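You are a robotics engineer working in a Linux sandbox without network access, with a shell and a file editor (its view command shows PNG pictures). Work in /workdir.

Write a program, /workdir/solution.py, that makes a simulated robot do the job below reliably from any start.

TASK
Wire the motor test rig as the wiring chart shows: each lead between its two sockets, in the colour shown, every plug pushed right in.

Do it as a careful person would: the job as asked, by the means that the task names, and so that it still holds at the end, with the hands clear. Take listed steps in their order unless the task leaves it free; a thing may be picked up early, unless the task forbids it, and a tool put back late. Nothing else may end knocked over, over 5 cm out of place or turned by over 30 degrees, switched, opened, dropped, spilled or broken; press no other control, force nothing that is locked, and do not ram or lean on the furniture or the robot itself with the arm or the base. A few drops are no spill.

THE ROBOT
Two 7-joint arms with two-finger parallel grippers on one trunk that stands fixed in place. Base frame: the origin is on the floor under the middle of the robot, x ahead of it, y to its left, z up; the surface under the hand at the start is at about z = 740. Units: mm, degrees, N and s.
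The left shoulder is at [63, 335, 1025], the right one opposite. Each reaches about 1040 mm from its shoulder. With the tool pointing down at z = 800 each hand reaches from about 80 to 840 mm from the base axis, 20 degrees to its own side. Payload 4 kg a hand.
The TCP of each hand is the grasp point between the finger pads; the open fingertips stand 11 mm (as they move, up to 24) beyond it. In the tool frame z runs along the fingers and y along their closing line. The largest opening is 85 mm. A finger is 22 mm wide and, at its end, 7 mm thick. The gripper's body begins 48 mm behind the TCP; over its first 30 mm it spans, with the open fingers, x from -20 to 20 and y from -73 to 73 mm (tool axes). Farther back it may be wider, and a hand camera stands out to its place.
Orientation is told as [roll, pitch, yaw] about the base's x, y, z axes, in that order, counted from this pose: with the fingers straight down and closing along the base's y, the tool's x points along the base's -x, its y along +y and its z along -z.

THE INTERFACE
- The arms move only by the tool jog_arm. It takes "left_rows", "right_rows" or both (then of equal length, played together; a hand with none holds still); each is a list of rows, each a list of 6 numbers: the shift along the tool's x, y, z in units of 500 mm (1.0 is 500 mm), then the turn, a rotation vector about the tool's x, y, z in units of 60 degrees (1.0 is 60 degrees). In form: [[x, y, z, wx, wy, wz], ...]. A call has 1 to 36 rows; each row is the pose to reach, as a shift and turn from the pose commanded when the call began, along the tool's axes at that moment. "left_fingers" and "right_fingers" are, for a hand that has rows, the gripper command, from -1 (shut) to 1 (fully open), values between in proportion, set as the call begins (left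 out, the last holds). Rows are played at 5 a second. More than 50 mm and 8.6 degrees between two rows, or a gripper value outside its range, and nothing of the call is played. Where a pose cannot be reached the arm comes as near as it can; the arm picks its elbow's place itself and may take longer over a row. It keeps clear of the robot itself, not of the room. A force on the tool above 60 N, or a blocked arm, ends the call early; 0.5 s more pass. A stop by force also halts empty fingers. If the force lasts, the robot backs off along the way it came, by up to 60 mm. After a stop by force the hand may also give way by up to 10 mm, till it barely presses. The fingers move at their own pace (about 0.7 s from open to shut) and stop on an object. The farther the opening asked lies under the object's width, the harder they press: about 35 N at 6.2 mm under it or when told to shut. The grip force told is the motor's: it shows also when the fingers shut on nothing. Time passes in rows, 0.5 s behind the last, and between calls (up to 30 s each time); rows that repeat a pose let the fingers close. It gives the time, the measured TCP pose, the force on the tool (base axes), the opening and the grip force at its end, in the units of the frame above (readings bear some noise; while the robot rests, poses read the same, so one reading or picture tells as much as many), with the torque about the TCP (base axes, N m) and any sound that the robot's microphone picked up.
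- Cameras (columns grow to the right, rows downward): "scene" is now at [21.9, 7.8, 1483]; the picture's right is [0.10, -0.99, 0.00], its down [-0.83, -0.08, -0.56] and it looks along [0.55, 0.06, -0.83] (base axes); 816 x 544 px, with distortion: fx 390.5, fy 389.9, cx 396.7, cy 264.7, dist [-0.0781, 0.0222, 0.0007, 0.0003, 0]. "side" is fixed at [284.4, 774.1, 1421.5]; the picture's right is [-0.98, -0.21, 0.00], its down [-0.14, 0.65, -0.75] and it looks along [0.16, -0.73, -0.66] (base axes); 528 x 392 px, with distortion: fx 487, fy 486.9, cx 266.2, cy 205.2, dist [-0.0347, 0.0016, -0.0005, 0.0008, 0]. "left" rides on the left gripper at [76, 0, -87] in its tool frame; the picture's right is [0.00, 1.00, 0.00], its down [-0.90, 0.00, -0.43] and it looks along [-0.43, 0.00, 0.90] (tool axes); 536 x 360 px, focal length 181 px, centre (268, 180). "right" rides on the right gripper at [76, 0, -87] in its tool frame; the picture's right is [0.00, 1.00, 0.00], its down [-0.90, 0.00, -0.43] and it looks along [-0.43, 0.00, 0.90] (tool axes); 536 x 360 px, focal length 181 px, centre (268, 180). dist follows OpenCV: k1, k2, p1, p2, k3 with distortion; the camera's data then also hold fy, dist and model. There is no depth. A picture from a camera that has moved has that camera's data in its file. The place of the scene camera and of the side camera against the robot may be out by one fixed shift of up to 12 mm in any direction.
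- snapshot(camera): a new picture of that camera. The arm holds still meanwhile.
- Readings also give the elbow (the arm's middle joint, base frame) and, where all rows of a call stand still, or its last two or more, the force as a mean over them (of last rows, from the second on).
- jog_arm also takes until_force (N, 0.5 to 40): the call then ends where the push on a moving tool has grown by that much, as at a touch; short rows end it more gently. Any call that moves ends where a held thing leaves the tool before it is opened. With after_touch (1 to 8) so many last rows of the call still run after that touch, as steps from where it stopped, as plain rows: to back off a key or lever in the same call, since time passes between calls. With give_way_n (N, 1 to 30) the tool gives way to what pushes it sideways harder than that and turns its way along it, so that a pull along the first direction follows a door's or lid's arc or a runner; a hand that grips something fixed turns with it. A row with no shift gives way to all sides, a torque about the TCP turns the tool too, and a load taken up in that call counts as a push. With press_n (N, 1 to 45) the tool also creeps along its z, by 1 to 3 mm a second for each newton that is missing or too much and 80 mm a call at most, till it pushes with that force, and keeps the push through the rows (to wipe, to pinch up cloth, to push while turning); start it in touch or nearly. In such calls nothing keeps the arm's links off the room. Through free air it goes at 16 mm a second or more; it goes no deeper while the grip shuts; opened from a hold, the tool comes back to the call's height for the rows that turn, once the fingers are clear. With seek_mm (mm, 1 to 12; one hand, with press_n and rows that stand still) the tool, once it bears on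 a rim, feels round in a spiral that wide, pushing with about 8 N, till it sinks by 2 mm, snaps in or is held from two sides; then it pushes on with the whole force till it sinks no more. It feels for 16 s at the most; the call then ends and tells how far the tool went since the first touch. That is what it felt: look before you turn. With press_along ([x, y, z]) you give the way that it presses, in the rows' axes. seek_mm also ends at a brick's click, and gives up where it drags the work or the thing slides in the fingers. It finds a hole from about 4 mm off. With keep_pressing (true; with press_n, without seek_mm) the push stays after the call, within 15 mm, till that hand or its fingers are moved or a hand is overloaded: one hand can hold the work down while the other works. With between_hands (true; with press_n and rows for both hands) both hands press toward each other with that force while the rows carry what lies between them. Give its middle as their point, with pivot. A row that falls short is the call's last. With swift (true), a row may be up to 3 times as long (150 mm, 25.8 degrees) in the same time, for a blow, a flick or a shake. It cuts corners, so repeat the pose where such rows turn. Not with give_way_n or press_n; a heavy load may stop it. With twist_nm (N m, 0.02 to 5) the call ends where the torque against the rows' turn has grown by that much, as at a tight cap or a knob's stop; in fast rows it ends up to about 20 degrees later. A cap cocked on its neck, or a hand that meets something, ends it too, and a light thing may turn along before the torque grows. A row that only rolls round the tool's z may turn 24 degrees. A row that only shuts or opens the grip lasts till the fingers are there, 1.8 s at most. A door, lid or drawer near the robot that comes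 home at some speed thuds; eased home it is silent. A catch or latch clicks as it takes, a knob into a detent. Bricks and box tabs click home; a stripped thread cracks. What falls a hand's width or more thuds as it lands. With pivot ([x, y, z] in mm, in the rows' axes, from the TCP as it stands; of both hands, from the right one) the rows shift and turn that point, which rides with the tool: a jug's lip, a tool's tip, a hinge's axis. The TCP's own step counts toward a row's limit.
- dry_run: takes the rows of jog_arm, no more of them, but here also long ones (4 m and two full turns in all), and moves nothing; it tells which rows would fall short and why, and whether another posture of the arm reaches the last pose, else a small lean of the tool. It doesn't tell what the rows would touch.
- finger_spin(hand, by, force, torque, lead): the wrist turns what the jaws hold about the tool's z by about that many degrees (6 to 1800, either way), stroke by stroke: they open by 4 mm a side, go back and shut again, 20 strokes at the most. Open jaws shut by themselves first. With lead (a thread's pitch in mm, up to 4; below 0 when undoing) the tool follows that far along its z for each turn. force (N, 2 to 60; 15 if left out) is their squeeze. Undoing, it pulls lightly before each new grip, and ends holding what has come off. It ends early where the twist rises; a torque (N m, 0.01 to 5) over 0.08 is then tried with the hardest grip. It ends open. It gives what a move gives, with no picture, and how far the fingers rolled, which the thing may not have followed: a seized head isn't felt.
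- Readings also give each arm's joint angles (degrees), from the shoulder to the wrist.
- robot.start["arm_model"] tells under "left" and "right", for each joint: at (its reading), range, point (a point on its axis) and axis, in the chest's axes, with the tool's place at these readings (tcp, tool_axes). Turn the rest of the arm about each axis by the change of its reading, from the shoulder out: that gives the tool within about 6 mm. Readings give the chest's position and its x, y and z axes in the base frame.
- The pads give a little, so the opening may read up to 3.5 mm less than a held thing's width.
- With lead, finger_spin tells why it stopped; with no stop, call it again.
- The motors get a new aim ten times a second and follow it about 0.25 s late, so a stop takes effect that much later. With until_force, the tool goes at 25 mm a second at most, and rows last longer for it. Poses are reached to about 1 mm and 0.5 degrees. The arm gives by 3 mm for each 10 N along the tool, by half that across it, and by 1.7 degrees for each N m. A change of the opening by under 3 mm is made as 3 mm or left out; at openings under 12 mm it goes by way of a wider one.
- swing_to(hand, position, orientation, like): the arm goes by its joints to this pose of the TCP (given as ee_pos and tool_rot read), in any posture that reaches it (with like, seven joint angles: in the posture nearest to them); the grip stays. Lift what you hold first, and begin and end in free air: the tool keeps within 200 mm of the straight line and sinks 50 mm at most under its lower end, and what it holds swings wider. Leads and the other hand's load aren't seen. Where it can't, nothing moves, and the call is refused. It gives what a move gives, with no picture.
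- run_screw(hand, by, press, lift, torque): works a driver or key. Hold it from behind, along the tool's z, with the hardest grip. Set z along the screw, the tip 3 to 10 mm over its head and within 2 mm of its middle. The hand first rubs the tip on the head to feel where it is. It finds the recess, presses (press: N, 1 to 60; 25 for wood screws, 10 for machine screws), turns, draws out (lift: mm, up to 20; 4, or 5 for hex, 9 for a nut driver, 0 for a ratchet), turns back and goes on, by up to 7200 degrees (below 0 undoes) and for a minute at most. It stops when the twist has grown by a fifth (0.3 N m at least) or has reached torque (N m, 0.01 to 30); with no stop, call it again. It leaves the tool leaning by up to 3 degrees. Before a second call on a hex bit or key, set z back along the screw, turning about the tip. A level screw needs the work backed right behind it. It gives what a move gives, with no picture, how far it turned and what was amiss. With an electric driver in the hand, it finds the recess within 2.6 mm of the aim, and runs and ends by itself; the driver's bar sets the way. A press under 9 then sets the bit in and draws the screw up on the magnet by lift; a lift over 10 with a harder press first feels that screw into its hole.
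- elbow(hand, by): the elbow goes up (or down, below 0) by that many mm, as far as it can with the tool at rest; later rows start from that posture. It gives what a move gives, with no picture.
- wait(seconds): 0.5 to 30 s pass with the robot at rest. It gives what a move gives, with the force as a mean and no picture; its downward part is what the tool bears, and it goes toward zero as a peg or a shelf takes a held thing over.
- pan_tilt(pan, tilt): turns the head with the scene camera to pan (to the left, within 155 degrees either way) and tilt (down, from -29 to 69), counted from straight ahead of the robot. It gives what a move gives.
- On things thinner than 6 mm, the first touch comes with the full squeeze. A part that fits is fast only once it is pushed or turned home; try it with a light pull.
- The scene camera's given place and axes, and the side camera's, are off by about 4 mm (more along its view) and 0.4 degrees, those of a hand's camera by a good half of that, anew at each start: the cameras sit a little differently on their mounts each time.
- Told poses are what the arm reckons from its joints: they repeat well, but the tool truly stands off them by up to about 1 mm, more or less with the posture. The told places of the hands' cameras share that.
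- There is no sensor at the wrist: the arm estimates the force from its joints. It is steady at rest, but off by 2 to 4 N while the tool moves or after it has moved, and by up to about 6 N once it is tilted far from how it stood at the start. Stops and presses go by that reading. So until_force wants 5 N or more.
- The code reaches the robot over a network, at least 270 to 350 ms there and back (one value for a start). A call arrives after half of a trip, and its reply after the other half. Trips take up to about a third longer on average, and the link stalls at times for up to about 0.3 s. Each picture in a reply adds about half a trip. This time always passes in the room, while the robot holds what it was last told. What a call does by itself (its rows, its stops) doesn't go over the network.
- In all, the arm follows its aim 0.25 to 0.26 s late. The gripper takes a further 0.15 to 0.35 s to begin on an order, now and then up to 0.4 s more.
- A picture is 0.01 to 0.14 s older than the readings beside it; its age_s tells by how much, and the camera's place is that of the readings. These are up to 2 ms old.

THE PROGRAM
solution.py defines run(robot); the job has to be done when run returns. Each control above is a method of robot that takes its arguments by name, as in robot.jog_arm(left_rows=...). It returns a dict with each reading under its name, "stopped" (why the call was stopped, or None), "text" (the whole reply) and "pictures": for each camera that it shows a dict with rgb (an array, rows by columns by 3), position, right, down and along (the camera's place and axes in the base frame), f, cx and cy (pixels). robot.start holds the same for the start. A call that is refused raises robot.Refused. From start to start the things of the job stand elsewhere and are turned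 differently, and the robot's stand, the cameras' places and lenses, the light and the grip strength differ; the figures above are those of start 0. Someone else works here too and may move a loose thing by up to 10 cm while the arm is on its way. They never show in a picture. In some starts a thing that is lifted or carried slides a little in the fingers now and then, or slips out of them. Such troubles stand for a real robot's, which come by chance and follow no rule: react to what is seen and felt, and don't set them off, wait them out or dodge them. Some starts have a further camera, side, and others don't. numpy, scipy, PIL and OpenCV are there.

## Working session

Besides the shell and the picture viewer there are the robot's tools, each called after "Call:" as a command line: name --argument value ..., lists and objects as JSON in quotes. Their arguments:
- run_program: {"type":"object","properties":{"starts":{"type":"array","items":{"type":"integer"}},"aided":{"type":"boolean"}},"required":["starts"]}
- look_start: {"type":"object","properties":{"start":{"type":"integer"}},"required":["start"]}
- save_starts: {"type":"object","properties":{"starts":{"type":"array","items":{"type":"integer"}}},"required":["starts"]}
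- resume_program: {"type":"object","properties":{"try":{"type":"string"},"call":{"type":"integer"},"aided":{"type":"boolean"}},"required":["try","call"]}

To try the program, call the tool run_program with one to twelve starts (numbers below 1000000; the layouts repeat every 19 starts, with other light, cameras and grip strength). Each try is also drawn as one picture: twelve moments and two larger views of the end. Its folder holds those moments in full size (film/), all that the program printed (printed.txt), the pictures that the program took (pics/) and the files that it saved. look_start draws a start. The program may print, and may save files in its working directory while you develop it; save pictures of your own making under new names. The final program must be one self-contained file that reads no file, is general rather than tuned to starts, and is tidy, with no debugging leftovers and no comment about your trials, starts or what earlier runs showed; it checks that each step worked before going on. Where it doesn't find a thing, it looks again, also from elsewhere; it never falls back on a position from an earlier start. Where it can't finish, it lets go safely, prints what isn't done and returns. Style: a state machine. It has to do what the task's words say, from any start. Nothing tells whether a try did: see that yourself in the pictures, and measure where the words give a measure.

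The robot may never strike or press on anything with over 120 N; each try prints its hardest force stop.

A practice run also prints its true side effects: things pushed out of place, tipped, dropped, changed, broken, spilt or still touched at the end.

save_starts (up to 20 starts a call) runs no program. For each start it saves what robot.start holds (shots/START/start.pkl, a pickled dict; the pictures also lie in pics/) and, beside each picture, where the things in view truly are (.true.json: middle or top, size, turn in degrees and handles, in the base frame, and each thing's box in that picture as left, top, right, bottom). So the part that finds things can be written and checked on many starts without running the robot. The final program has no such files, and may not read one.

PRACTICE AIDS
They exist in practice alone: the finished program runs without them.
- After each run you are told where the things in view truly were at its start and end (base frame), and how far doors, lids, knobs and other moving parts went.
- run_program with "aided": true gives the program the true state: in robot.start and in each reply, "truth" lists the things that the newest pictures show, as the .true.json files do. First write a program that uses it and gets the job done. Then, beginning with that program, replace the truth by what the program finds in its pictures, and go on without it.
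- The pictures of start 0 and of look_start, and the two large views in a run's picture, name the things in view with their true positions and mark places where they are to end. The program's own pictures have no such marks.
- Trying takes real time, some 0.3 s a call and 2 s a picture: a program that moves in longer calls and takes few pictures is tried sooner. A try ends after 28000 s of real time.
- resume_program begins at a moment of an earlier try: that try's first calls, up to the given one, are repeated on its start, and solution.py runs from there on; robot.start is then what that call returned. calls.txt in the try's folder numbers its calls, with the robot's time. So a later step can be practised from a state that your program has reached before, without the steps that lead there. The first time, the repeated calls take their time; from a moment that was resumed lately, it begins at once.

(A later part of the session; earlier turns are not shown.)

```bash
cd /workdir && cat src/a_head.py && cat src/e_hand.py
```

```text
"""Wire the motor test rig as its wiring chart shows.

Lengths are mm, angles degrees, and places are in the robot's base frame unless said otherwise.
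"""
from itertools import product

import cv2
import numpy as np
from scipy import ndimage
from scipy.optimize import least_squares
from scipy.spatial.transform import Rotation

# The rig's board: sockets as (away from the user, to the left), from the middle of the driver's row.
SOCKETS = {
    "BATTERY -": (92, 100), "BATTERY +": (92, 56), "IN": (92, 6), "OUT": (92, -38), "SIG": (92, -100),
    "GND": (48, 56), "V+": (48, -56), "PWM": (48, -100),
    "A+": (0, 100), "A-": (0, 56), "B+": (0, -56), "B-": (0, -100),
    "MOTOR 1 +": (-52, 100), "MOTOR 1 -": (-52, 56), "MOTOR 2 +": (-52, -56), "MOTOR 2 -": (-52, -100),
}
# The grey rings round them belong to a print that is a little smaller than the board.
RINGS = {name: 0.985 * np.array(at) + (0.3, 0.0) for name, at in SOCKETS.items()}
DRIVER = (27.0, 0.0)            # middle of the red driver module
RING_RADIUS = 6.9
BOARD_HEIGHT = 34.0
BOARD_SPAN = (-100, 160, -130, 130)
PARTS = (                       # what stands on the board: its span, its height, and the colour of its body
    ((-78, -54, -31, 31), 27, None), ((5, 51, -23, 23), 12, "red"), ((31, 47, -13, 13), 22, "black"),
    ((129, 155, 38, 118), 18, "black"), ((126, 158, -36, 4), 25, "red"), ((126, 150, -109, -85), 17, "black"),
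)
TABLE_HEIGHT = 740.0            # roughly; the survey measures it
WORK_AREA, WORK_REACH = (575.0, 0.0), 330.0     # the part of the table that is searched for the board

# The chart: how it leans back, and the size and height (along the card) of its drawing of the board.
CHART_LEAN, CHART_SCALE, CHART_RISE = 30.0, 0.995, 107.5

# The racks and the plugs.
RACK_HEIGHT, RACK_WIDTH, RACK_PITCH, RACK_SLOTS = 18.0, 20.0, 40.0, 8
PLUG_RADIUS, BODY_LENGTH, PIN_LENGTH = 6.5, 32.0, 15.0
CORD_HEIGHT = 8.0               # where the cord leaves the body, above its foot
CORD_LENGTH = 390.0
COLOURS = ("yellow", "blue", "green", "red", "black")

# The gripper.
PAD_POINT = 13.5                # where a plug's axis crosses the pads, beyond the TCP
GRIP_HEIGHT = 23.0              # and how far that lies above the foot of its body
GRIP_OPENING = 27.0
CAMERA_OFFSET = 76.0            # of a hand's camera, along the tool's x
WRIST_LENGTH = 309.5
ARM_REACH = 280.0, 712.0        # between which the wrist is at ease, from the shoulder

# The work.
HEAD_POSES = (None, dict(pan=8, tilt=50), dict(pan=-10, tilt=45), dict(pan=20, tilt=58), dict(pan=0, tilt=38))
SURVEY_POSES = (((40, 120, 130), 30, 0, 0), ((10, 30, 90), 45, 20, 0), ((30, 40, 80), 70, 0, 20),
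                ((20, 175, 130), 90, 0, 0))     # (from the board, yaw, pitch, roll) for the left hand
RACK_SPOTS = (20, 170), (-30, 120), (60, 200)                   # to look down on, in the board's frame
INSPECTION_SPOTS = (-60, 45), (20, 45), (100, 45), (90, -15)
CARRY_HEIGHT = 44.0             # of a carried plug's tip over the board
CORD_SWEEP = 30.0               # cords are led so much more toward the user than to their slot, past the waiting plugs
CORD_WAYS = (115, 133), (115, 168)      # but within these bearings, from an inner socket and from one at the edge
SLANT = 60.0                    # between the fingers and a plug that is taken up to be stood in the rack
LAY_WAY = 25.0                  # a plug is laid down with its pin ahead and this much outward
HAUL_PITCH = -50.0              # of a hand that holds a lead high up
UPRIGHT_SCORE = 0.3             # the least score of a standing plug
LOOSE_SCORE = 0.7               # and of a lying one, its pin included
MAX_TRIES, MAX_MISHAPS = 14, 6  # for one plug, and refused calls in all

UP = np.array([0.0, 0.0, 1.0])
TOOL_DOWN = np.diag([-1.0, 1.0, -1.0])


def unit(v):
    return np.asarray(v, float) / np.linalg.norm(v, axis=-1, keepdims=True)


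def heading(angle):
    """The level unit vector at this angle from the base's x."""
    a = np.radians(angle)
    return np.stack([np.cos(a), np.sin(a), np.zeros_like(a)], -1)


def bearing(v):
    return float(np.degrees(np.arctan2(v[1], v[0])))


def wrap(angle):
    return (angle + 180.0) % 360.0 - 180.0


def turn(axis, angle):
    return Rotation.from_rotvec(np.asarray(axis, float) * angle, degrees=True).as_matrix()


def tool_axes(yaw, pitch=0.0, roll=0.0):
    """The tool's axes as columns. A positive pitch lifts the camera's side away from the table."""
    return Rotation.from_euler("xyz", [roll, pitch, yaw], degrees=True).as_matrix() @ TOOL_DOWN


def ramp(x, low, high):
    return np.clip((x - low) / (high - low), 0.0, 1.0)


# ---------------------------------------------------------------------------------------- the arms

def finger_reach(opening):
    """How far the fingertips stand beyond the TCP."""
    return 23.0 - 12.0 * (opening / 85.0) ** 2.4


def hand_shape(opening):
    """Points on the fingers, their links, the camera and the gripper's body, in the tool's frame."""
    half, tip = opening / 2, finger_reach(opening)
    edge = [(half, tip), (half + 7, tip), (half + 13, tip - 10), (half + 14, tip - 39), (half + 22, tip - 42),
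            (half + 31, tip - 45), (half * 0.8 + 39, -34), (half * 0.6 + 47, -47), (half * 0.3 + 58, -60), (68, -73)]
    points = [(x, y, z) for y, z in edge for x in (-11.5, 0, 11.5)]
    points += [(x, y, z) for x, z in ((20, -52), (66, -95), (80, -89), (92, -85), (103, -105), (-45, -85), (-56, -85))
               for y in (6, 19)]
    return np.array([(x, side * y, z) for x, y, z in points for side in (1, -1)])


class Hand:
    """One arm with its gripper and camera."""

    def __init__(self, robot, name):
        self.robot, self.name = robot, name
        self.side = 1 if name == "left" else -1
        self.shoulder = np.array([63.0, 335.0 * self.side, 1025.0])
        self.mount, self.white = np.zeros(6), None
        self.misses = []            # how far from the aim plugs went home, in the tool's axes
        self.popped = False         # whether a plug was heard to leave its socket
        self.shut = False           # whether the fingers were last told to shut
        self.fell_short = False     # whether a pose was out of reach since the arm was last parked
        self.reply = robot.start

    @property
    def position(self):
        return np.array(self.reply[self.name + "_ee_pos"], float)

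    @property
    def axes(self):
        roll, pitch, yaw = self.reply[self.name + "_tool_rot"]
        return tool_axes(yaw, pitch, roll)

    @property
    def pose(self):
        return self.position, self.axes

    @property
    def opening(self):
        return self.reply[self.name + "_opening"]

    @property
    def holding(self):
        return self.shut and self.opening > 8

    @property
    def joints(self):
        return self.reply[self.name + "_joint angles"]

    @property
    def cramped(self):
        """Whether the arm has drifted into a poor posture, as with its wrist bent the other way."""
        return self.fell_short or self.joints[5] < 10

    @property
    def bias(self):
        return np.median([np.zeros(3)] + self.misses, axis=0)

    def wound(self, place, yaw):
        """How far the last joint is wound up with this yaw: it is at its ends near 0 and 360."""
        return (self.side * (yaw - bearing(place - self.shoulder))) % 360

    def stretch(self, place, axes):
        """How much too far from the shoulder the wrist would be, or too near to it."""
        distance = np.linalg.norm(place - WRIST_LENGTH * axes[:, 2] - self.shoulder, axis=-1)
        return np.maximum(distance - ARM_REACH[1], ARM_REACH[0] - distance)

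    def within_reach(self, place, axes):
        """The place, shifted on its level toward the shoulder or away from it as far as needed."""
        wrist = place - WRIST_LENGTH * axes[:, 2] - self.shoulder
        near, far = np.sqrt(np.maximum(np.square(ARM_REACH) - wrist[2] ** 2, 0))
        distance = np.linalg.norm(wrist[:2])
        return place + (np.clip(distance, near, far) - distance) * heading(bearing(wrist))

    def row_to(self, place, axes):
        origin, frame = self.pose
        angle = Rotation.from_matrix(frame.T @ axes).as_rotvec(degrees=True)
        return [float(v) for v in np.r_[frame.T @ (place - origin) / 500, angle / 60]]

    def jog(self, poses, opening=None, **options):
        """Play the poses as the rows of one call. True unless it ended early."""
        if opening is not None:
            self.shut = opening == 0
            options[self.name + "_fingers"] = float(np.clip(opening / 42.5 - 1, -1, 1))
        options[self.name + "_rows"] = [self.row_to(*pose) for pose in poses]
        self.reply = self.robot.jog_arm(**options)
        self.popped |= self.heard("pop")
        short = "out of reach" in self.reply["text"]
        self.fell_short |= short
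        return not (short or self.reply["stopped"])

    def move(self, *goals, step=35.0, **options):
        """Go straight from goal to goal, each a place or (place, axes), and come to rest. True if it got there."""
        p0, r0 = self.pose
        poses = []
        for goal in goals:
            p1, r1 = goal if isinstance(goal, tuple) else (goal, r0)
            swing = Rotation.from_matrix(r0.T @ r1).as_rotvec(degrees=True)
            count = int(np.ceil(max(np.linalg.norm(p1 - p0) / step, np.linalg.norm(swing) / 7.0, 1e-6)))
            poses += [(p0 + (p1 - p0) * k / count, r0 @ turn(swing, k / count)) for k in range(1, count + 1)]
            p0, r0 = poses[-1]
        for part in (poses[k:k + 20] for k in range(0, len(poses), 20)):
            if not self.jog(part + part[-1:] * 2, **options):
                break
        near = np.linalg.norm(self.position - p0) < 6 and np.abs(self.axes - r0).max() < 0.08
        return near and not self.reply["stopped"]

    def travel(self, place, axes, height, **options):
        """Go to the pose at no less than this height, round the way that the last joint allows."""
        start, now = self.pose
        angles = [Rotation.from_matrix(r @ TOOL_DOWN).as_euler("xyz", degrees=True) for r in (now, axes)]
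        winding = 180 - self.joints[6]
        winding += wrap(self.wound(start, angles[0][2]) - winding)
        angles[0][2] = bearing(start - self.shoulder) + self.side * winding
        angles[1][2] = bearing(place - self.shoulder) + self.side * self.wound(place, angles[1][2])
        ends = [np.r_[p[:2], max(p[2], height)] for p in (start, place)]
        legs = int(abs(angles[1][2] - angles[0][2]) // 60) + 1
        goals = []
        for share in np.linspace(0, 1, legs + 1):
            roll, pitch, yaw = angles[0] + share * (angles[1] - angles[0])
            attitude = tool_axes(yaw, pitch, roll)
            goals.append((self.within_reach(ends[0] + share * (ends[1] - ends[0]), attitude), attitude))
        return self.move(*goals, (np.array(place, float), axes), **options)

    def rise(self, by, **options):
        return self.move(self.position + by * UP, **options)

    def park(self):
        """Go out of the scene camera's view, into a posture that leaves every joint room."""
        place, yaw = [350.0, 480.0 * self.side, 1030.0], 80.0 * self.side
        self.travel(np.array(place), tool_axes(yaw), 1000)
        try:
            self.reply = self.robot.swing_to(hand=self.name, position=place, orientation=[0.0, 0.0, yaw],
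                                             like=[-27.0, 5.0, 0.0, 105.0, 0.0, 70.0, 127.0])
        except self.robot.Refused:
            pass
        self.fell_short = False

    def grip(self, opening):
        self.jog([self.pose], opening)

    def press(self, force, rows=2, **options):
        """Push straight down."""
        self.jog([self.pose] * rows, press_n=force, press_along=[float(v) for v in -self.axes[2]], **options)

    def heard(self, sound):
        return any(line.startswith("heard") and sound in line for line in self.reply["text"].splitlines())

    def look(self):
        return View(self.robot.snapshot(camera=self.name)["pictures"][self.name], self.mount, self.white)
```

```bash
cd /workdir && sed -n 1,380p src/h_main.py
```

```text
# ----------------------------------------------------------------------------------------- the job

class End:
    """One plug of a lead: where it is and where it has to go."""

    def __init__(self, hand, colour, slot, socket, standing):
        self.hand, self.colour, self.slot, self.socket = hand, colour, slot, socket
        self.partner = None
        self.standing = standing    # whether it is thought to stand in its slot
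        self.lies_at = None         # where it was last known to lie
        self.laid = False           # whether it was put down out of the way, to wait for its turn
        self.done = False
        self.tries = self.setbacks = self.hauls = 0
        self.failures = []

    def can_be_hauled(self):
        return self.hauls < 3 and (self.partner.done or self.partner.standing)

    def urgency(self):
        """Plugs that lie about come first, and those that give trouble last."""
        return 2 if self.setbacks >= 3 else int(self.standing or self.laid)

    def note_failure(self, place, axes=TOOL_DOWN):
        self.setbacks += 1
        self.failures.append((place, axes))

    def distrust(self, place, axes=TOOL_DOWN):
        """A cost for grips and slots that are like those that have failed."""
        return sum(25 * np.exp(-np.sum((place - at) ** 2) / 50 - np.sum((axes - turned) ** 2) / 0.15)
                   for at, turned in self.failures)


def grip_place(foot, axes):
    """Where the TCP grips the upright plug with this foot."""
    return foot + GRIP_HEIGHT * UP - PAD_POINT * axes[:, 2]


def loose_grips(plug):
    """Ways to grip a lying plug, as (cost, kind, yaw, pitch, opening, where the middle of the fingertips goes)."""
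    aside = heading(plug.yaw + 90)
    attitudes = [(25 + 0.2 * abs(pitch), "across", about, pitch) for about in (0, 180) for pitch in (0, 15, -15, -30)]
    attitudes += [(0.6 * more, "slanted", 0, SLANT + more - 90 - plug.slope) for more in (0, 5, 10, 15)
                  if -25 < plug.slope < 15 + more]
    gaps = (6.5, 6.5), (8, 3), (3, 8), (2.5, 2.5), (8, 0.8), (0.8, 8)
    for attitude, twist, along, (left, right) in product(attitudes, range(-24, 25, 12), (0, 4, -5), gaps):
        cost, kind, about, pitch = attitude
        width = 2 * PLUG_RADIUS + 20 * np.tan(np.radians(abs(twist)))
        cost += 8 / (min(left, right) + 0.5) + 0.4 * abs(twist) + max(along, -2.5 * along)
        middle = plug.foot + (GRIP_HEIGHT + along - 4 * (kind == "slanted")) * plug.axis + (left - right) / 2 * aside
        yield cost, kind, plug.yaw + about + twist, pitch, width + left + right, middle
    for about, shift, along in product((90, -90), (0, 3, -3, 6, -6), (0, 4, -4)):
        middle = plug.middle + (along - PIN_LENGTH / 2) * plug.axis + shift * aside
        yield 40 + abs(shift) + abs(along) + abs(plug.slope), "endwise", plug.yaw + about, 0, 58, middle


class Wiring:
    """The state machine. Each state is a method that returns the next one."""

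    def __init__(self, robot):
        self.robot = robot
        self.hands = [Hand(robot, name) for name in ("left", "right")]
        self.head_poses = iter(HEAD_POSES)
        self.unsurveyed = list(self.hands)
        self.board = self.chart = None
        self.wires, self.ends, self.racks = [], [], {}
        self.unseen, self.shaken = set(), set()     # plugs in their sockets, yet to be looked at or pushed again
        self.hand = self.end = None                 # who works, and on which plug
        self.hold = self.loose = None               # how that plug is held, or how it lies
        self.lay_pose = self.lay_spot = None        # how and where it can be put down
        self.spin = 0.0                             # how it is to be turned
        self.yaw = self.rack_yaw = 0.0              # the tool's yaw for setting it in, and for putting it back
        self.target = self.depth = None             # the hole, and how far the tip was felt to be below the TCP
        self.attempts = self.mishaps = 0            # at this hole, and steps that broke off

    def run(self):
        state = self.study_chart
        while state is not None and self.mishaps <= MAX_MISHAPS + 1:
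            print('=====', state.__name__, self.end and self.end.socket)  #D
            try:
                state = state()
            except (self.robot.Refused, ValueError) as error:
                print(f"The step '{state.__name__}' broke off: {error}")
                self.mishaps += 1
                state = self.let_go
        missing = self.free_sockets()
        print("Not done: no plug is home in " + ", ".join(missing) if missing else "Done: every lead is wired.")

    # ---- what is known of the rig

    def free_sockets(self):
        taken = {end.socket for end in self.ends if end.done}
        return [name for name in SOCKETS if name not in taken]

    def on_own_side(self, spot):
        """The place of a spot of the board that is given for the left hand, mirrored for the right one."""
        return self.board.place(np.multiply(spot, (1, self.hand.side)))

    def foot_of(self, end):
        return self.board.socket(end.socket) if end.done else end.slot

    def upright_plugs(self):
        """The colour and the foot of each plug that stands in a rack or a socket."""
        return [(end.colour, self.foot_of(end)) for end in self.ends if end.done or end.standing]

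    def ground(self, points, margin=0.0):
        """The height of whatever stands within the margin of each point, leads aside."""
        board = self.board
        x, y, _ = board.local(points).T
        height = np.full(len(points), board.table)
        for (x0, x1, y0, y1), top, _ in ((BOARD_SPAN, 0, None),) + PARTS:
            covered = (x > x0 - margin) & (x < x1 + margin) & (y > y0 - margin) & (y < y1 + margin)
            height[covered] = board.origin[2] + top
        for slots in self.racks.values():
            way, offsets = unit(slots[-1] - slots[0]), points - slots.mean(0)
            along, across = np.abs(offsets @ way), np.abs(offsets @ np.cross(UP, way))
            height[(along < RACK_PITCH * 3.8 + margin) & (across < RACK_WIDTH / 2 + margin)] = slots[0, 2]
        for _, foot in self.upright_plugs():
            height[np.linalg.norm((points - foot)[:, :2], axis=1) < PLUG_RADIUS + 1.5 + margin] = foot[2] + BODY_LENGTH
        return height

    def strain(self, place, axes, yaw, opening=GRIP_OPENING):
        """How awkward a pose is for the working hand: its last joint, its reach and the chart count."""
        hand = self.hand
        wound = hand.wound(place, yaw)
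        joint = 0.3 * max(0, 35 - wound, wound - 140) + 10 * max(0, 14 - wound, wound - 346)
        stretch = hand.stretch(np.array([place, np.r_[place[:2], self.board.origin[2] + 95]]), axes).max()
        room = self.chart.clearance(place + hand_shape(opening) @ axes.T).min()
        return joint + 2 * max(0, stretch) + 3 * max(0, 14 - room)

    def crowding(self, place, axes, opening):
        """A cost for a pose in which the hand would touch the rig, or nearly so."""
        points = place + hand_shape(opening) @ axes.T
        inside, near, fairly_near = ((self.ground(points, margin) - points[:, 2]).max() for margin in (0, 1.2, 3))
        return (inside > 0) * (40 + 3 * inside) + 8 * (near > 0) + 6 * (fairly_near > 0)

    def pinches_upright(self, place, axes, opening):
        """Whether a plug that stands somewhere would be between the fingers."""
        tops = np.array([foot + (BODY_LENGTH - 3) * UP for _, foot in self.upright_plugs()]).reshape(-1, 3)
        x, y, z = ((tops - place) @ axes).T
        return np.any((np.abs(x) < 11 + PLUG_RADIUS) & (np.abs(y) < opening / 2) & (z < finger_reach(opening)))

    def track_board(self, view, search=True, afresh=False):
        """Correct the board's place by the free sockets in view; search for it if they aren't as expected."""
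        board, rings = self.board, find_rings(view, self.board, self.free_sockets())
        if search and (afresh or not rings):
            moved, _ = search_board(view, self.board, 110, 12)
            found = find_rings(view, moved, self.free_sockets())
            print('searched', moved.pose - self.board.pose, len(found), len(rings))  #D
            if len(found) > len(rings):
                board, rings = moved, found
        if rings:
            self.board = fit_board(view, rings, board)
        print('rings', len(rings), self.board.pose - board.pose)  #D

    def take_turn(self, hand):
        """One arm works at a time, from a good posture and with the other out of its way."""
        if self.hand is not None and (self.hand is not hand or hand.cramped):
            self.hand.park()
        self.hand = hand
        return hand

    def look_down(self, spot, height=70):
        """A picture from right above the spot, or from as near to that as the reach and the chart allow."""
        hand, height = self.hand, self.board.origin[2] + height
        axes = tool_axes(hand.side * 90)
        place = hand.within_reach(np.r_[spot[:2], height] - CAMERA_OFFSET * axes[:, 0], axes)
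        while self.chart.clearance(place + hand_shape(GRIP_OPENING) @ axes.T).min() < 15:
            place[0] -= 5
        hand.travel(place, axes, height, opening=GRIP_OPENING)
        return hand.look()

    # ---- states: getting to know the rig

    def study_chart(self):
        """Find the board and read the chart with the head's camera, from another angle each time."""
        for hand in self.hands:
            hand.park()
        for head_pose in self.head_poses:
            if head_pose:
                self.robot.pan_tilt(**head_pose)
            view = View(self.robot.snapshot(camera="scene")["pictures"]["scene"])
            board, _ = search_board(view, Board(*WORK_AREA, TABLE_HEIGHT + BOARD_HEIGHT, 0), WORK_REACH, 30)
            chart = search_chart(view, board)
            wires = chart and read_chart(view, chart)
            print('chart', head_pose, board.pose, wires and len(wires))  #D
            if wires:
                self.board, self.chart, self.wires = board, chart, wires
                return self.survey
        return self.finish

    def survey(self):
        """Calibrate the next hand's camera on the board."""
        hand = self.take_turn(self.unsurveyed[0])
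        side, views, rings = hand.side, [], []
        for offset, yaw, pitch, roll in SURVEY_POSES:
            axes = tool_axes(side * yaw, pitch, side * roll)
            place = hand.within_reach(self.board.origin + np.multiply(offset, (1, side, 1)), axes)
            hand.travel(place, axes, self.board.origin[2] + (80 if views else 150))
            views.append(hand.look())
            board, _ = search_board(views[-1], self.board, *((12, 1.5) if any(rings) else (110, 9)))
            found = find_rings(views[-1], board, self.free_sockets())
            if len(found) >= 3:
                self.board = fit_board(views[-1], found, board, free_height=True)
            rings.append(find_rings(views[-1], self.board, self.free_sockets()) if len(found) >= 3 else {})
            print(self.board.pose, len(rings[-1]))  #D
        if sum(map(bool, rings)) < 3:
            return self.study_chart
        hand.mount, self.board = calibrate(views, rings, self.board)
        view, names = next(pair for pair in zip(views, rings) if pair[1])
        hand.white = paper_white(view, self.board, names)
        print('mount', hand.mount, self.board.pose, 'white', hand.white)  #D
        return self.read_rack

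    def read_rack(self):
        """List the plugs in the rack on the working hand's side, and give each its socket."""
        hand, ends = self.hand, []
        for spot in (None,) + RACK_SPOTS:
            view = hand.look() if spot is None else self.look_down(self.on_own_side(spot), 130)
            slots, colours, scores = find_rack(view, self.board, hand.side)
            print(slots[0], slots[-1], colours, scores)  #D
            found = self.match_leads(slots, colours, scores > 0.3)
            if len(found) > len(ends):
                ends, self.racks[hand] = found, slots
            if len(ends) == RACK_SLOTS:
                break
        self.ends += ends
        self.unsurveyed.remove(hand)
        return self.choose

    def match_leads(self, slots, colours, filled):
        """The ends of the rack's leads. Each lead gets the open wire of its colour that lies most on its side."""
        hand, ends = self.hand, []
        for k, colour in enumerate(colours):
            taken = {end.socket for end in self.ends + ends}
            wires = [wire[1:] for wire in self.wires if wire[0] == colour and wire[1] not in taken]
            if wires and filled[2 * k:2 * k + 2].any():
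                sockets = max(wires, key=lambda names: hand.side * sum(SOCKETS[name][1] for name in names))
                sockets = sorted(sockets, key=lambda name: (SOCKETS[name][0], -hand.side * SOCKETS[name][1]))
                pair = [End(hand, colour, slots[i], name, filled[i]) for i, name in enumerate(sockets, 2 * k)]
                pair[0].partner, pair[1].partner = pair[1], pair[0]
                ends += pair
        return ends

    def next_end(self):
        """The plug whose turn it is. Those in a rack go from its near end to the far one."""
        return min((end for end in self.ends if not end.done and end.tries < MAX_TRIES), key=End.urgency, default=None)

    def choose(self):
        if self.hand.popped:
            self.shaken = {end for end in self.ends if end.done}
            self.unseen |= self.shaken
            self.hand.popped = False
        self.end = self.next_end()
        if self.shaken or (self.unseen and not self.end):
            return self.inspect
        if not self.end:
            return self.survey if self.unsurveyed else self.finish
        self.end.tries += 1
        self.take_turn(self.end.hand)
        return self.find if self.end.standing else self.search

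    # ---- states: from the rack to the socket

    def attitudes(self, foot, target, spin):
        """Yaws for gripping and for inserting, `spin` apart if possible, and a pitch that suits both."""
        hand, side, best = self.hand, self.hand.side, (np.inf,)
        slacks = 0, -10, 10, -20, 20, -40, 40, -70, 70, -110, 110
        for slack, pitch, yaw in product(slacks, range(0, -31, -3), range(-20, 161, 5)):
            yaws = side * yaw, side * (yaw + slack) + spin
            past_the_stop = abs(hand.wound(foot, yaws[0]) - hand.wound(target, yaws[1])) > 180
            cost = 0.5 * abs(pitch) + 0.3 * abs(slack) + 0.02 * abs(side * yaws[1] - 60) + 1000 * past_the_stop
            for at, angle in zip((foot, target), yaws):
                if cost < best[0]:
                    axes = tool_axes(angle, pitch)
                    place = grip_place(at, axes)
                    cost += self.strain(place, axes, angle) + (self.end.distrust(place, axes) if self.end else 0)
            if cost < best[0]:
                best = cost, *yaws, pitch
        return best[1:]

    def sight_upright(self):
        """Look closely at the upright plug, from two sides if in doubt: its foot and its cord's bearing, or Nones."""
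        hand, end = self.hand, self.end
        guess = self.foot_of(end)
        others = [self.look_down(guess - (50, 0, 0))] if end.tries > 1 else []
        yaw, _, pitch = self.attitudes(guess, self.board.socket(end.socket), 0)
        axes = tool_axes(yaw, pitch)
        hand.travel(grip_place(guess, axes) + 45 * UP + 15 * heading(yaw), axes, self.board.origin[2] + 75,
                    opening=GRIP_OPENING)
        view = hand.look()
        foot, score = fit_standing([view], end.colour, guess)
        score = min([score] + [fit_standing([other], end.colour, foot, 1.0)[1] for other in others])
        print('plug', foot, foot - guess, round(score, 2), 'cord', cord_bearing(view, end.colour, foot))  #D
        return (foot, cord_bearing(view, end.colour, foot)) if score > UPRIGHT_SCORE else (None, None)

    def grip_upright(self, foot, target, spin):
        """Grip the upright plug so that it can be turned by `spin` and set in the target. True if it is held."""
        hand, end = self.hand, self.end
        self.rack_yaw, self.yaw, pitch = self.attitudes(foot, target, spin)
        axes = tool_axes(self.rack_yaw, pitch)
        place = grip_place(foot, axes)
        if hand.move((place + 28 * UP, axes)) and hand.move((place, axes), step=12):
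            hand.grip(0)
            if 11.0 < hand.opening < 13.6:
                self.hold = Hold(hand.axes.T @ (foot - hand.position) * (1, 0, 1), -pitch)
                self.lay_spot = self.outside(end.slot)
                self.lay_pose = self.lay_spot + 40 * UP, axes
                end.standing = end.done = end.laid = False
                end.lies_at = None
                return True
        print('! bad grip', end.socket, hand.opening)  #D
        end.note_failure(place, axes)
        hand.grip(GRIP_OPENING)
        hand.rise(45)
        return False

    def find(self):
        """Find the plug in its slot, and how to turn it so that its cord will lie clear of the other plugs."""
        hand, end = self.hand, self.end
        foot, cord = self.sight_upright()
        if foot is None:
            end.standing = False
            return self.search
        end.slot = foot
        way = hand.side * (bearing(foot - self.board.socket(end.socket)) - self.board.yaw)
        at_edge = abs(SOCKETS[end.socket][1]) > 80
        way = np.clip(way + CORD_SWEEP, *CORD_WAYS[at_edge]) + hand.side * self.board.yaw
        self.spin = np.clip(wrap(hand.side * way - (hand.side * 90 if cord is None else cord)), -110, 110)
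        return self.pick

    def pick(self):
        end = self.end
        if self.grip_upright(end.slot, self.board.socket(end.socket), self.spin):
            return self.carry
        end.standing = end.setbacks % 2 == 1    # after every second failure it is searched for afresh
        return self.choose

    def over(self, target, height):
        """The pose that holds the plug upright with its tip this high over the target."""
        axes = tool_axes(self.yaw, -self.hold.lean)
        return target + height * UP + axes @ (self.hand.bias - self.hold.tip), axes

    def sunk(self):
        """How far the held plug's tip is below the rim of the target."""
        return self.target[2] - (self.hand.position + self.hand.axes @ self.hold.tip)[2]

    def miss(self):
        """How far the hand has gone sideways from its aim."""
        return (self.hand.position - self.over(self.target, 0)[0]) * (1, 1, 0)

    def carry(self):
        """Lift the plug and bring it over its socket. If the arm doesn't get there, it goes back in the rack."""
        hand, socket = self.hand, self.board.socket(self.end.socket)
        self.depth, self.attempts = None, 0
        place, axes = self.over(socket, CARRY_HEIGHT)
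        arrived = hand.move(hand.position + 25 * UP, np.r_[hand.position[:2], place[2]], (place, axes), step=20)
        if not hand.holding:
            return self.lost
        if arrived:
            return self.aim
        print('! carry fell short', self.end.socket)  #D
        self.end.note_failure(grip_place(socket, axes), axes)
        return self.stand

    def aim(self):
        """Correct the hold and the socket's place by pictures from over the socket."""
        hand = self.hand
        for high in (True, False):
            if not high:
                hand.move(self.over(self.board.socket(self.end.socket), 10), step=12, until_force=12)
            if not hand.holding:
                return self.lost
            view, before = hand.look(), self.board
            self.track_board(view, search=high, afresh=self.attempts >= 2)
            hold = measure_hold(view, self.end.colour, hand.pose, self.hold, self.depth)
            print('aim', hold and (hold.tip - self.hold.tip, round(hold.lean - self.hold.lean, 1)))  #D
            self.hold, self.depth = hold or self.hold, None
            if high and np.linalg.norm(self.board.origin - before.origin) > 10:
                hand.move(self.over(self.board.socket(self.end.socket), CARRY_HEIGHT))
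        self.target = self.board.socket(self.end.socket)
```

```bash
cd /workdir && sed -n 380,712p src/h_main.py
```

```text
        self.target = self.board.socket(self.end.socket)
        return self.insert

    def feel_for_hole(self, spiral):
        """Touch down on the target, and feel round for its hole if need be. True once the pin is well in."""
        hand = self.hand
        hand.move(self.over(self.target, 5), step=10, until_force=12)
        if hand.holding:
            hand.move(self.over(self.target, -7.5), step=2, until_force=6)
        print('touch', round(self.sunk(), 1))  #D
        if hand.holding and self.sunk() > 3.5:
            hand.press(10, rows=4, give_way_n=1)
            print('direct', round(self.sunk(), 1))  #D
        if hand.holding and -3.5 < self.sunk() < 7:
            hand.press(10, seek_mm=spiral)
        print('sought', round(self.sunk(), 1))  #D
        return hand.holding and 6.5 < self.sunk() < PIN_LENGTH + 6

    def insert(self):
        """Set the pin in its socket and push the plug home, giving way sideways so that it doesn't jam."""
        hand, end = self.hand, self.end
        if not self.feel_for_hole(4):
            if not hand.holding:
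                return self.lost
            self.attempts += 1
            self.depth = hand.position[2] - self.target[2]
            print('! no hole', end.socket, round(self.sunk(), 1))  #D
            hand.rise(CARRY_HEIGHT)
            return self.aim if self.attempts < 4 else self.stand
        snapped = hand.heard("snap")
        hand.press(20, rows=8, give_way_n=1)
        snapped |= hand.heard("snap")
        print('RESULT', end.socket, snapped, round(self.sunk(), 1), 'miss', hand.axes.T @ self.miss(), 'bias', hand.bias)  #D
        if snapped:
            hand.misses.append(hand.bias + hand.axes.T @ self.miss())
            self.set_done(end)
        hand.grip(GRIP_OPENING)
        hand.rise(50)
        return self.choose if snapped else self.seat

    def set_done(self, end):
        end.done = True
        self.unseen.add(end)

    def press_top(self, end):
        """Push on the top of a plug in its socket with the shut fingertips. True if it is there, and home."""
        hand = self.hand
        top = self.board.socket(end.socket) + BODY_LENGTH * UP
        yaw, _, pitch = self.attitudes(top, top, 0)
        axes = tool_axes(yaw, pitch)
        place = top - finger_reach(0) * axes[:, 2]
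        hand.travel(place + 22 * UP, axes, top[2] + 45, opening=0)
        hand.move(place - 8 * UP, step=2, until_force=6)
        touched = hand.position[2] > place[2] - 5
        print('top touch', hand.position - place)  #D
        if touched:
            hand.press(22, rows=8, give_way_n=1)
        home = touched and (hand.heard("snap") or abs(hand.position[2] - place[2]) < 2.5)
        print('! top', end.socket, home, round(hand.position[2] - place[2], 1))  #D
        hand.rise(45)
        return home

    def seat(self):
        if self.press_top(self.end):
            self.set_done(self.end)
        return self.choose

    # ---- states: a plug that lies about

    def lost(self):
        """The plug has left the fingers. It may have dropped back into its slot."""
        print('! lost', self.end.socket)  #D
        self.hand.grip(max(GRIP_OPENING, self.hand.opening))
        self.end.standing, self.end.tries = True, self.end.tries + 1
        return self.find

    def look_for_loose(self, spots):
        """Pictures from over the spots, without the things that could be taken for the lost plug."""
        colour, views = self.end.colour, [self.look_down(spot) for spot in spots]
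        for view in views:
            for foot in (foot for shade, foot in self.upright_plugs() if shade == colour):
                view.hide(colour, outline(view, foot, UP, 1.5))
            for span, top, _ in (part for part in PARTS if part[2] == colour):
                corners = self.board.place([(x, y) for x in span[:2] for y in span[2:]])
                view.hide(colour, np.r_[corners, corners + top / 2 * UP])
        return views

    def examine(self, place):
        """Look closely at what may be the lost plug; give it if it is."""
        offsets = (-55, 0), (0, -45 * self.hand.side), (45, 0)
        views = self.look_for_loose([place[:2] + offset for offset in offsets])
        spots = spot_loose(views, self.end.colour, [(at - 50, at + 50) for at in place[:2]], [place[2] - PLUG_RADIUS])
        fits = [fit_loose(views, self.end.colour, spot) for spot in [place] + spots[:2]]
        plug, score = max(fits, key=lambda fit: fit[1])
        print('examine', place, round(score, 2), plug and (plug.middle - 7.5 * plug.axis, round(wrap(plug.yaw)), round(plug.slope)))  #D
        return plug if score > LOOSE_SCORE else None

    def search(self):
        """Look for the plug in its socket, where it last lay, beside the board, on the board and outside."""
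        hand, end = self.hand, self.end
        print('search', end.socket)  #D
        first, views, tried = self.racks[hand][0], [], []
        if not end.laid:
            views = self.look_for_loose([self.board.socket(end.socket) + (ahead, 0, 0) for ahead in (-45, 45)])
            self.track_board(views[0])
            if self.stands_in_socket(end, views):
                return self.seat
        self.loose = None if end.lies_at is None else self.examine(end.lies_at)
        area = (first[0] - 70, first[0] + 400), sorted(first[1] + hand.side * np.array([-330, 260]))
        for outward in (85, -25, 170, -135) if end.laid else (-25, -135, 85, -245):
            if self.loose:
                break
            views += self.look_for_loose([first + (ahead, hand.side * outward, 0) for ahead in (40, 150, 260)])
            spots = spot_loose(views, end.colour, area, np.linspace(self.board.table, self.board.origin[2], 3))
            spots = [spot for spot in spots if self.chart.clearance(spot) > 0
                     and self.ground(spot[None])[0] < spot[2] + 8]
            fits = sorted((fit_loose(views, end.colour, spot) for spot in spots[:14]), key=lambda fit: -fit[1])
            print('fits', [(p.middle, round(p.slope), round(s, 2)) for p, s in fits[:4] if p])  #D
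            for plug in [plug for plug, score in fits[:4] if score > LOOSE_SCORE - 0.15]:
                if not self.loose and all(np.linalg.norm(plug.middle - at) > 15 for at in tried):
                    tried.append(plug.middle)
                    self.loose = self.examine(plug.middle)
        end.lies_at, end.laid = self.loose and self.loose.middle, False
        if self.loose:
            return self.pick_loose
        print('! not found', end.socket)  #D
        if end.can_be_hauled():
            return self.haul
        end.standing, end.tries, end.setbacks = True, end.tries + 3, end.setbacks + 3
        return self.choose

    def stands_in_socket(self, end, views):
        foot = self.board.socket(end.socket)
        views = [view for view in views if view.shows(foot) and np.linalg.norm((view.position - foot)[:2]) < 130]
        scores = sorted(max(fit_standing([view], end.colour, foot + rise * UP, 2.0)[1] for rise in (0, 5))
                        for view in views)
        print('stands', end.socket, np.array(scores))  #D
        return len(scores) >= 2 and scores[-2] > 0.4

    def outside(self, slot):
        """Where a plug lies on the open table beside this slot."""
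        return np.r_[slot[:2] + (0, self.hand.side * 100), self.board.table + PLUG_RADIUS]

    def clear_spot(self):
        """The place outside the rack that is most free of leads, within the reach of the cord and the arm."""
        hand, end, slots = self.hand, self.end, self.racks[self.hand]
        middle = self.outside(end.slot)
        view = self.look_down(middle)
        grid = middle + level_grid((-160, 161), (-70, 71), 0, 2.0)
        leads = np.max([view.sample(view.patches(colour), grid) for colour in COLOURS], 0)
        cost = 400 * ndimage.gaussian_filter(np.where(view.shows(grid), leads, 0.1), 9)
        cost += np.abs(grid - middle) @ (0.1, 0.3, 0)
        for excess in (np.linalg.norm(grid - self.foot_of(end.partner), axis=-1) - 290,
                       hand.stretch(grid + 130 * UP, TOOL_DOWN) + 15, 75 - self.chart.clearance(grid),
                       slots[0, 0] - grid[..., 0], hand.side * (middle[1] - grid[..., 1]) - 35):
            cost += 2 * np.maximum(excess, 0)
        return grid.reshape(-1, 3)[np.argmin(cost)]

    def best_loose_grip(self):
        """The grip for the lying plug that has the most room: (kind, place, axes, opening)."""
        hand, plug, best = self.hand, self.loose, (np.inf,)
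        floor = self.ground(plug.middle[None])[0]
        for cost, kind, yaw, pitch, opening, middle in sorted(loose_grips(plug), key=lambda grip: grip[0]):
            if cost >= best[0]:
                break
            axes = tool_axes(yaw, pitch)
            tips = np.r_[middle[:2], np.clip(floor + 1, middle[2] - 9, middle[2] - 4) + 11.5 * abs(axes[2, 0])]
            place = tips - finger_reach(opening) * axes[:, 2]
            cost += self.crowding(place, axes, opening) + self.end.distrust(place, axes)
            cost += 100 * self.pinches_upright(place, axes, opening)
            cost += 0.5 * self.strain(place, axes, yaw, opening) + 5 * max(0, hand.stretch(place + 80 * UP, axes))
            wound = (hand.wound(place, yaw) + LAY_WAY - hand.side * plug.yaw) % 360
            cost += (kind != "slanted") * (max(0, 20 - wound, wound - 340) + 0.05 * abs(wound - 100))
            if cost < best[0]:
                best = cost, kind, place, axes, opening
                note = kind, round(cost), 'yaw', round(wrap(yaw)), 'pitch', round(pitch), 'opening', round(opening), 'crowd', round(self.crowding(place, axes, opening)), 'plug', plug.middle.round(), round(wrap(plug.yaw)), round(plug.slope)  #D
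        print('grip', self.end.socket, *note)  #D
        return best[1:]

    def pick_loose(self):
        """Grip the lying plug: on the slant if there is room, so that it can be stood up, else as it fits."""
        hand, end, plug = self.hand, self.end, self.loose
        kind, place, axes, opening = self.best_loose_grip()
        if end.can_be_hauled() and (self.crowding(place, axes, opening) > 40 or end.setbacks >= 2):
            return self.haul
        print('!', end.socket, kind)  #D
        self.lay_spot = self.clear_spot()
        width = BODY_LENGTH + PIN_LENGTH if kind == "endwise" else 2 * PLUG_RADIUS
        above = np.r_[place[:2], self.board.origin[2] + 70]
        if hand.travel(above, axes, above[2], opening=opening):
            hand.move((place + 18 * UP, axes), step=15, until_force=10)
            touched = not hand.move((place - UP, axes), step=3, until_force=6)
            if 2 < hand.position[2] - place[2] < 18:
                hand.press(8, rows=6, give_way_n=2)
            print('down', hand.position - place, touched)  #D
            if hand.position[2] < place[2] + 3.5:
                lift = finger_reach(width) - finger_reach(opening) + 0.8 * touched
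                hand.move(np.r_[hand.position[:2], max(hand.position[2], place[2] - 1) + lift])
                hand.grip(0)
        if hand.holding and width - 3.5 < hand.opening < width + 4:
            lean = np.degrees(np.arccos(-hand.axes[:, 2] @ plug.axis))
            self.hold = Hold(hand.axes.T @ (plug.foot - hand.position) * (1, 0, 1), -lean)
            swing = turn(UP, wrap(hand.side * LAY_WAY - plug.yaw))
            self.lay_pose = self.lay_spot + swing @ (hand.position - plug.middle), swing @ hand.axes
            free = hand.rise(30, step=3, until_force=8)
            if free and hand.move(np.r_[hand.position[:2], self.board.origin[2] + 95], step=15) and hand.holding:
                end.laid, end.setbacks = True, 0
                return self.stand if kind == "slanted" and self.next_end() in (end, None) else self.lay_down
        print('! bad loose grip', hand.opening, round(hand.position[2] - place[2]))  #D
        end.note_failure(place, axes)
        hand.grip(opening)
        hand.move(np.r_[hand.position[:2], max(hand.position[2], above[2])], step=20)
        return self.choose

    def haul(self):
        """Fetch a plug out of a tight or unknown place by its lead.

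        Its partner is lifted until the plug hangs free, so that it can be let down outside the rack, and put back.
        """
        hand, end, partner = self.hand, self.end, self.end.partner
        spot = self.clear_spot()
        source = (end.slot + self.board.socket(end.socket)) / 2 if end.lies_at is None else end.lies_at
        put_back = self.carry if partner.done else self.stand
        end.hauls, self.end = end.hauls + 1, partner
        foot, _ = self.sight_upright()
        if foot is None or not self.grip_upright(foot, foot, 0):
            return self.choose
        self.unseen.discard(partner)
        hand.rise(24, step=3)
        hand.popped = False
        low, high = self.board.table + CORD_LENGTH * np.array([0.55, 1.35])
        axes = tool_axes(bearing(source - hand.shoulder) + hand.side * 40, HAUL_PITCH)
        hand.move(hand.position + 70 * UP, (np.r_[source[:2], low], axes), step=20)
        if hand.holding:
            hand.move(np.r_[source[:2], high], step=10, until_force=8)
        print('! haul', end.socket, hand.reply["stopped"])  #D
        self.robot.snapshot(camera='scene')  #D
        if hand.holding and not hand.reply["stopped"]:
            hand.move(np.r_[spot[:2], high], np.r_[spot[:2], self.board.table + 0.85 * CORD_LENGTH], step=8)
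            self.robot.snapshot(camera='scene')  #D
            end.lies_at, end.laid, end.setbacks = spot, True, 0
        if hand.holding:
            hand.move(self.over(foot, 75), step=15)
        self.robot.snapshot(camera='scene')  #D
        return put_back if hand.holding else self.lost

    def lay_down(self):
        """Put the plug on the open table outside the rack, turned so that it can be gripped on the slant."""
        hand, end = self.hand, self.end
        place, axes = self.lay_pose
        hand.travel(place + 40 * UP, axes, self.board.origin[2] + 95, step=25)
        if not hand.holding:
            return self.lost
        hand.move((place - 3 * UP, axes), step=4, until_force=6)
        print('laid', self.lay_spot, hand.holding, hand.position - place)  #D
        end.lies_at, end.laid = self.lay_spot, True
        hand.grip(max(GRIP_OPENING, hand.opening + 14))
        hand.move(np.r_[hand.position[:2], self.board.origin[2] + 70], step=20)
        return self.choose

    def stand(self):
        """Stand the held plug in a free slot of the rack, from where it can be gripped afresh."""
        hand, end, options = self.hand, self.end, []
        taken = [foot for _, foot in self.upright_plugs()]
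        liked = hand.side * 130 if self.hold.slanted else self.rack_yaw
        for slot, self.yaw in product(self.racks[hand], liked + hand.side * np.arange(-60, 6, 5)):
            if all(np.linalg.norm(slot - foot) > 15 for foot in taken):
                pose = self.over(slot, -PIN_LENGTH)
                cost = self.strain(*pose, self.yaw) + self.crowding(*pose, GRIP_OPENING) + end.distrust(slot)
                cost += 0.1 * np.linalg.norm(slot - end.slot) + 0.3 * abs(self.yaw - liked)
                options.append((cost, self.yaw, slot))
        _, self.yaw, slot = min(options, key=lambda option: option[0])
        print('stand', slot, self.yaw, round(_), self.hold.foot, round(self.hold.lean))  #D
        arrived = hand.travel(*self.over(slot, 27), self.board.origin[2] + 95, step=25)
        for _ in range(3 if arrived else 0):
            if not hand.holding:
                return self.lost
            view = hand.look()
            hold = measure_hold(view, end.colour, hand.pose, self.hold)
            self.target = find_slot(view, slot)
            print('slanted', hold and (hand.axes @ (hold.tip - self.hold.tip), round(hold.lean, 1)), self.target - slot)  #D
            self.hold = hold or self.hold
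            if self.hold.lean < -SLANT - 19:
                break
            if self.feel_for_hole(3) and np.linalg.norm(self.miss()) < 5:
                print('! stood', end.socket, round(self.sunk()))  #D
                hand.grip(GRIP_OPENING)
                back = hand.position - 30 * hand.axes[:, 2]
                hand.move(back, back + 50 * UP, step=15)
                end.slot, end.standing = self.target, True
                return self.choose
            print('! no stand', end.socket, self.miss(), round(self.sunk(), 1))  #D
            hand.move(hand.position + 25 * UP, self.over(slot, 27))
        end.note_failure(slot)
        return self.lay_down

    # ---- states: the end

    def inspect(self):
        """See that one hand's plugs are in their sockets. Push on those that don't show, or that were shaken."""
        hands = [end.hand for end in self.unseen]
        hand = self.take_turn(self.hand if self.hand in hands else hands[0])
        views = [self.look_down(self.on_own_side(spot)) for spot in INSPECTION_SPOTS]
        self.track_board(views[1], search=bool(self.shaken))
        for end in self.ends:
            if end.hand is hand and end in self.unseen:
                if end in self.shaken or not self.stands_in_socket(end, views):
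                    end.done = self.press_top(end)
                self.unseen.discard(end)
                self.shaken.discard(end)
        return self.choose

    def let_go(self):
        """After a step that broke off: set down what is held, rise, and go on unless it happens too often."""
        hand = self.hand
        if hand is not None:
            if hand.holding:
                hand.move(np.r_[hand.position[:2], self.board.table], step=6, until_force=6)
                hand.grip(max(GRIP_OPENING, hand.opening + 14))
            hand.rise(80)
            hand.park()
        if self.mishaps >= MAX_MISHAPS:
            return self.finish
        return self.study_chart if hand is None else self.choose

    def finish(self):
        if self.hand is not None:
            self.hand.park()
        self.robot.snapshot(camera='scene')  #D


def run(robot):
    Wiring(robot).run()
```

```bash
cd /workdir && python t9.py 028 2>&1 | tail -30; grep -n -B12 -A40 "no hole" runs/028_start233/log.txt | cut -c1-200 | head -120
```

```text
l2 [21, 22, 26, 29, 30, 31, 32, 39, 54, 57]
l3 [49, 54, 61, 62, 64, 67, 71, 81, 88, 103]
l4 [63, 69, 75, 79, 82, 86, 86, 92, 119, 131]
l5 [88, 106, 109, 114, 115, 119, 120, 123, 129, 163]
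l6 [44, 45, 45, 46, 46, 46, 47, 47, 48, 49]
l7 [13, 15, 15, 16, 45, 46, 48, 49, 50, 51]
r2 [24, 27, 33, 34, 38, 38, 38, 42, 45, 48]
r3 [63, 68, 79, 80, 82, 86, 87, 90, 95, 99]
r4 [75, 78, 84, 92, 92, 99, 101, 105, 118, 121]
r5 [106, 113, 115, 141, 142, 157, 157, 158, 166, 166]
r6 [62, 62, 68, 73, 74, 75, 76, 79, 84, 91]
r7 [96, 103, 111, 122, 125, 132, 133, 141, 145, 148]
413-rings 5 [ 0.01 -0.28 -0.   -0.04]
414-aim (array([12.32,  1.35,  3.5 ]), 15.8)
415-  #211 425.2 r [468.2, 5.4, 840.5] [0.1, -15.4, -59.0] F [-2.2, -1.2, 0.1] o 12.7 j7 57 {'l_force': 12} 
416-  #212 snapshot right
417-rings 5 [ 0.14  0.01  0.   -0.02]
418-aim (array([ 0.01, -0.  ,  0.01]), -0.0)
419-===== insert B-
420-  #213 427.3 r [467.4, 5.1, 836.0] [-0.1, -15.9, -59.0] F [-1.6, -1.3, 1.0] o 12.7 j7 56 {'l_force': 12} 
421-  #214 429.3 r [468.6, 5.7, 831.0] [0.0, -15.9, -59.0] F [-1.4, -0.8, 0.3] o 12.7 j7 56 {'l_force': 6} row 6 (right): the force on the tool changed by as much as w
422-touch -0.3
423-  #215 435.8 r [466.5, 9.2, 825.1] [0.1, -16.5, -58.5] F [-1.0, -1.0, 0.5] o 12.7 j7 55 {'press_n': 10, 'seek_mm': 4} went : [-2.3, 3.5, -5.8] | row 2 (right): it sank and bears again, or is held 
424-sought 5.5
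425:! no hole B- 5.5
426-  #216 437.4 r [466.0, 8.8, 868.8] [0.1, -16.5, -58.5] F [-2.0, -2.0, -1.7] o 12.7 j7 57  
427-===== aim B-
428-  #217 snapshot right
429-rings 5 [0.09 0.12 0.   0.03]
430-aim (array([10.43,  0.21, -8.47]), 20.2)
431-  #218 440.6 r [465.8, 10.7, 836.4] [0.0, -36.0, -58.8] F [-1.6, -1.1, 0.4] o 12.7 j7 46 {'l_force': 12} 
432-  #219 snapshot right
433-rings 4 [0.   0.04 0.   0.02]
434-aim (array([-1.08,  0.19,  0.5 ]), -0.1)
435-===== insert B-
436-  #220 442.8 r [464.1, 11.5, 830.1] [0.0, -36.0, -58.8] F [-0.3, -0.6, 0.4] o 12.7 j7 45 {'l_force': 12} 
437-  #221 444.5 r [464.1, 11.9, 829.1] [0.0, -36.0, -58.8] F [-0.5, -0.6, 1.5] o 12.7 j7 45 {'l_force': 6} row 5 (right): the force on the tool changed by as much as w
438-touch -3.8
439-sought -3.8
440:! no hole B- -3.8
441-  #222 446.2 r [464.1, 10.9, 873.4] [0.0, -36.0, -58.8] F [-0.3, -0.9, -0.7] o 12.7 j7 48  
442-===== aim B-
443-  #223 snapshot right
444-searched [ 2.  -2.   0.  -1.5] 5 4
445-rings 5 [-2.17  1.81 -0.    1.38]
446-aim (array([-7.08, -1.34,  8.24]), -13.0)
447-  #224 449.4 r [466.2, 10.4, 840.8] [0.2, -22.6, -59.1] F [-1.3, -1.3, 0.2] o 12.7 j7 52 {'l_force': 12} 
448-  #225 snapshot right
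449-rings 5 [0.16 0.16 0.   0.05]
450-aim (array([-0.66,  0.19,  0.21]), -0.1)
451-===== insert B-
452-  #226 451.5 r [466.2, 10.7, 836.2] [0.2, -22.6, -59.1] F [-0.6, -1.8, 0.3] o 12.7 j7 51 {'l_force': 12} 
453-  #227 453.3 r [466.1, 10.8, 833.6] [0.1, -22.8, -59.1] F [-1.0, -1.2, 1.2] o 12.7 j7 51 {'l_force': 6} row 5 (right): the force on the tool changed by as much as w
454-touch -2.6
455-  #228 470.7 r [462.4, 10.3, 828.8] [0.1, -23.2, -60.1] F [0.4, -3.5, 9.9] o 12.7 j7 50 {'press_n': 10, 'seek_mm': 4} went : [-4.2, -0.7, -4.6]
456-sought 2.1
457:! no hole B- 2.1
458-  #229 472.4 r [460.0, 10.1, 867.5] [-0.3, -22.8, -59.8] F [-0.4, -0.2, -1.5] o 12.7 j7 52  
459-===== aim B-
460-  #230 snapshot right
461-searched [0. 2. 0. 0.] 5 5
462-rings 5 [-0.16  0.08 -0.   -0.  ]
463-aim (array([-5.18, -0.  , -0.22]), -7.1)
464-  #231 475.5 r [466.9, 9.4, 840.3] [0.0, -15.7, -59.1] F [-0.5, -0.5, 0.4] o 12.7 j7 56 {'l_force': 12} 
465-  #232 snapshot right
466-rings 5 [ 0.38 -0.18  0.    0.05]
467-aim (array([-0.89,  0.79,  0.16]), -0.1)
468-===== insert B-
469-  #233 477.5 r [466.5, 8.8, 835.1] [0.0, -15.5, -58.7] F [-0.6, -0.8, -1.1] o 12.7 j7 56 {'l_force': 12} 
470-  #234 480.1 r [467.3, 7.9, 825.4] [0.0, -15.8, -58.8] F [-0.2, -0.6, 1.7] o 12.7 j7 55 {'l_force': 6} row 8 (right): the force on the tool changed by as much as w
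471-touch 4.5
472-  #235 481.7 r [467.1, 8.3, 821.9] [0.0, -15.9, -58.8] F [-1.9, -1.4, 5.6] o 12.7 j7 55 {'press_n': 10, 'e_way_n': 1} 
473-direct 8.0
474-sought 8.0
475-  #236 484.1 r [466.5, 9.0, 814.7] [0.2, -15.3, -58.7] F [-3.0, 0.0, 16.3] o 12.7 j7 55 {'press_n': 20, 'e_way_n': 1} heard: snap
476-RESULT B- True 15.2 miss [ 0.12  0.2  -0.03] bias [-0.46  0.06  0.  ]
477-  #237 486.0 r [466.4, 9.1, 814.7] [0.2, -15.4, -58.7] F [-1.5, -0.8, 0.4] o 26.7 j7 54 {'fingers': -0.36} 
478-  #238 487.6 r [465.6, 6.0, 854.4] [-0.2, -15.2, -59.1] F [-1.2, -0.2, -2.1] o 26.7 j7 57  
479-===== choose B-
480-===== find PWM
481-  #239 490.1 r [544.2, -82.9, 839.4] [-0.3, -0.1, -60.1] F [-0.8, 0.0, 0.8] o 26.7 j7 79 {'fingers': -0.36} 
482-  #240 snapshot right
483-plug [536.56 -70.12 758.15] [ 0.22 -0.3  -0.  ] 0.86 cord 270.0
484-===== pick PWM
485-  #241 492.5 r [536.7, -69.8, 822.9] [0.2, 0.0, -39.9] F [-2.4, -0.8, -0.5] o 26.7 j7 94  
486-  #242 494.4 r [535.9, -70.3, 794.8] [0.2, 0.0, -39.9] F [-1.6, -0.2, 0.3] o 26.7 j7 93  
487-  #243 496.0 r [536.0, -70.2, 794.9] [0.2, 0.0, -39.9] F [-1.6, -0.2, 0.3] o 12.7 j7 93 {'fingers': -1.0} 
488-===== carry PWM
489-  #244 499.3 r [519.4, 9.0, 869.3] [-0.1, 0.0, -58.6] F [0.1, -0.8, -1.5] o 12.7 j7 73  
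490-===== aim PWM
491-  #245 snapshot right
492-rings 4 [-0.37  0.18  0.   -0.06]
493-aim (array([0.63, 1.18, 0.05]), 0.0)
494-  #246 502.4 r [517.1, 8.6, 835.7] [-0.1, 0.0, -59.1] F [-0.4, -0.1, 0.0] o 12.7 j7 71 {'l_force': 12} 
495-  #247 snapshot right
496-rings 4 [0.18 0.05 0.   0.05]
497-aim (array([-0.2,  0.2, -0. ]), -0.1)
```

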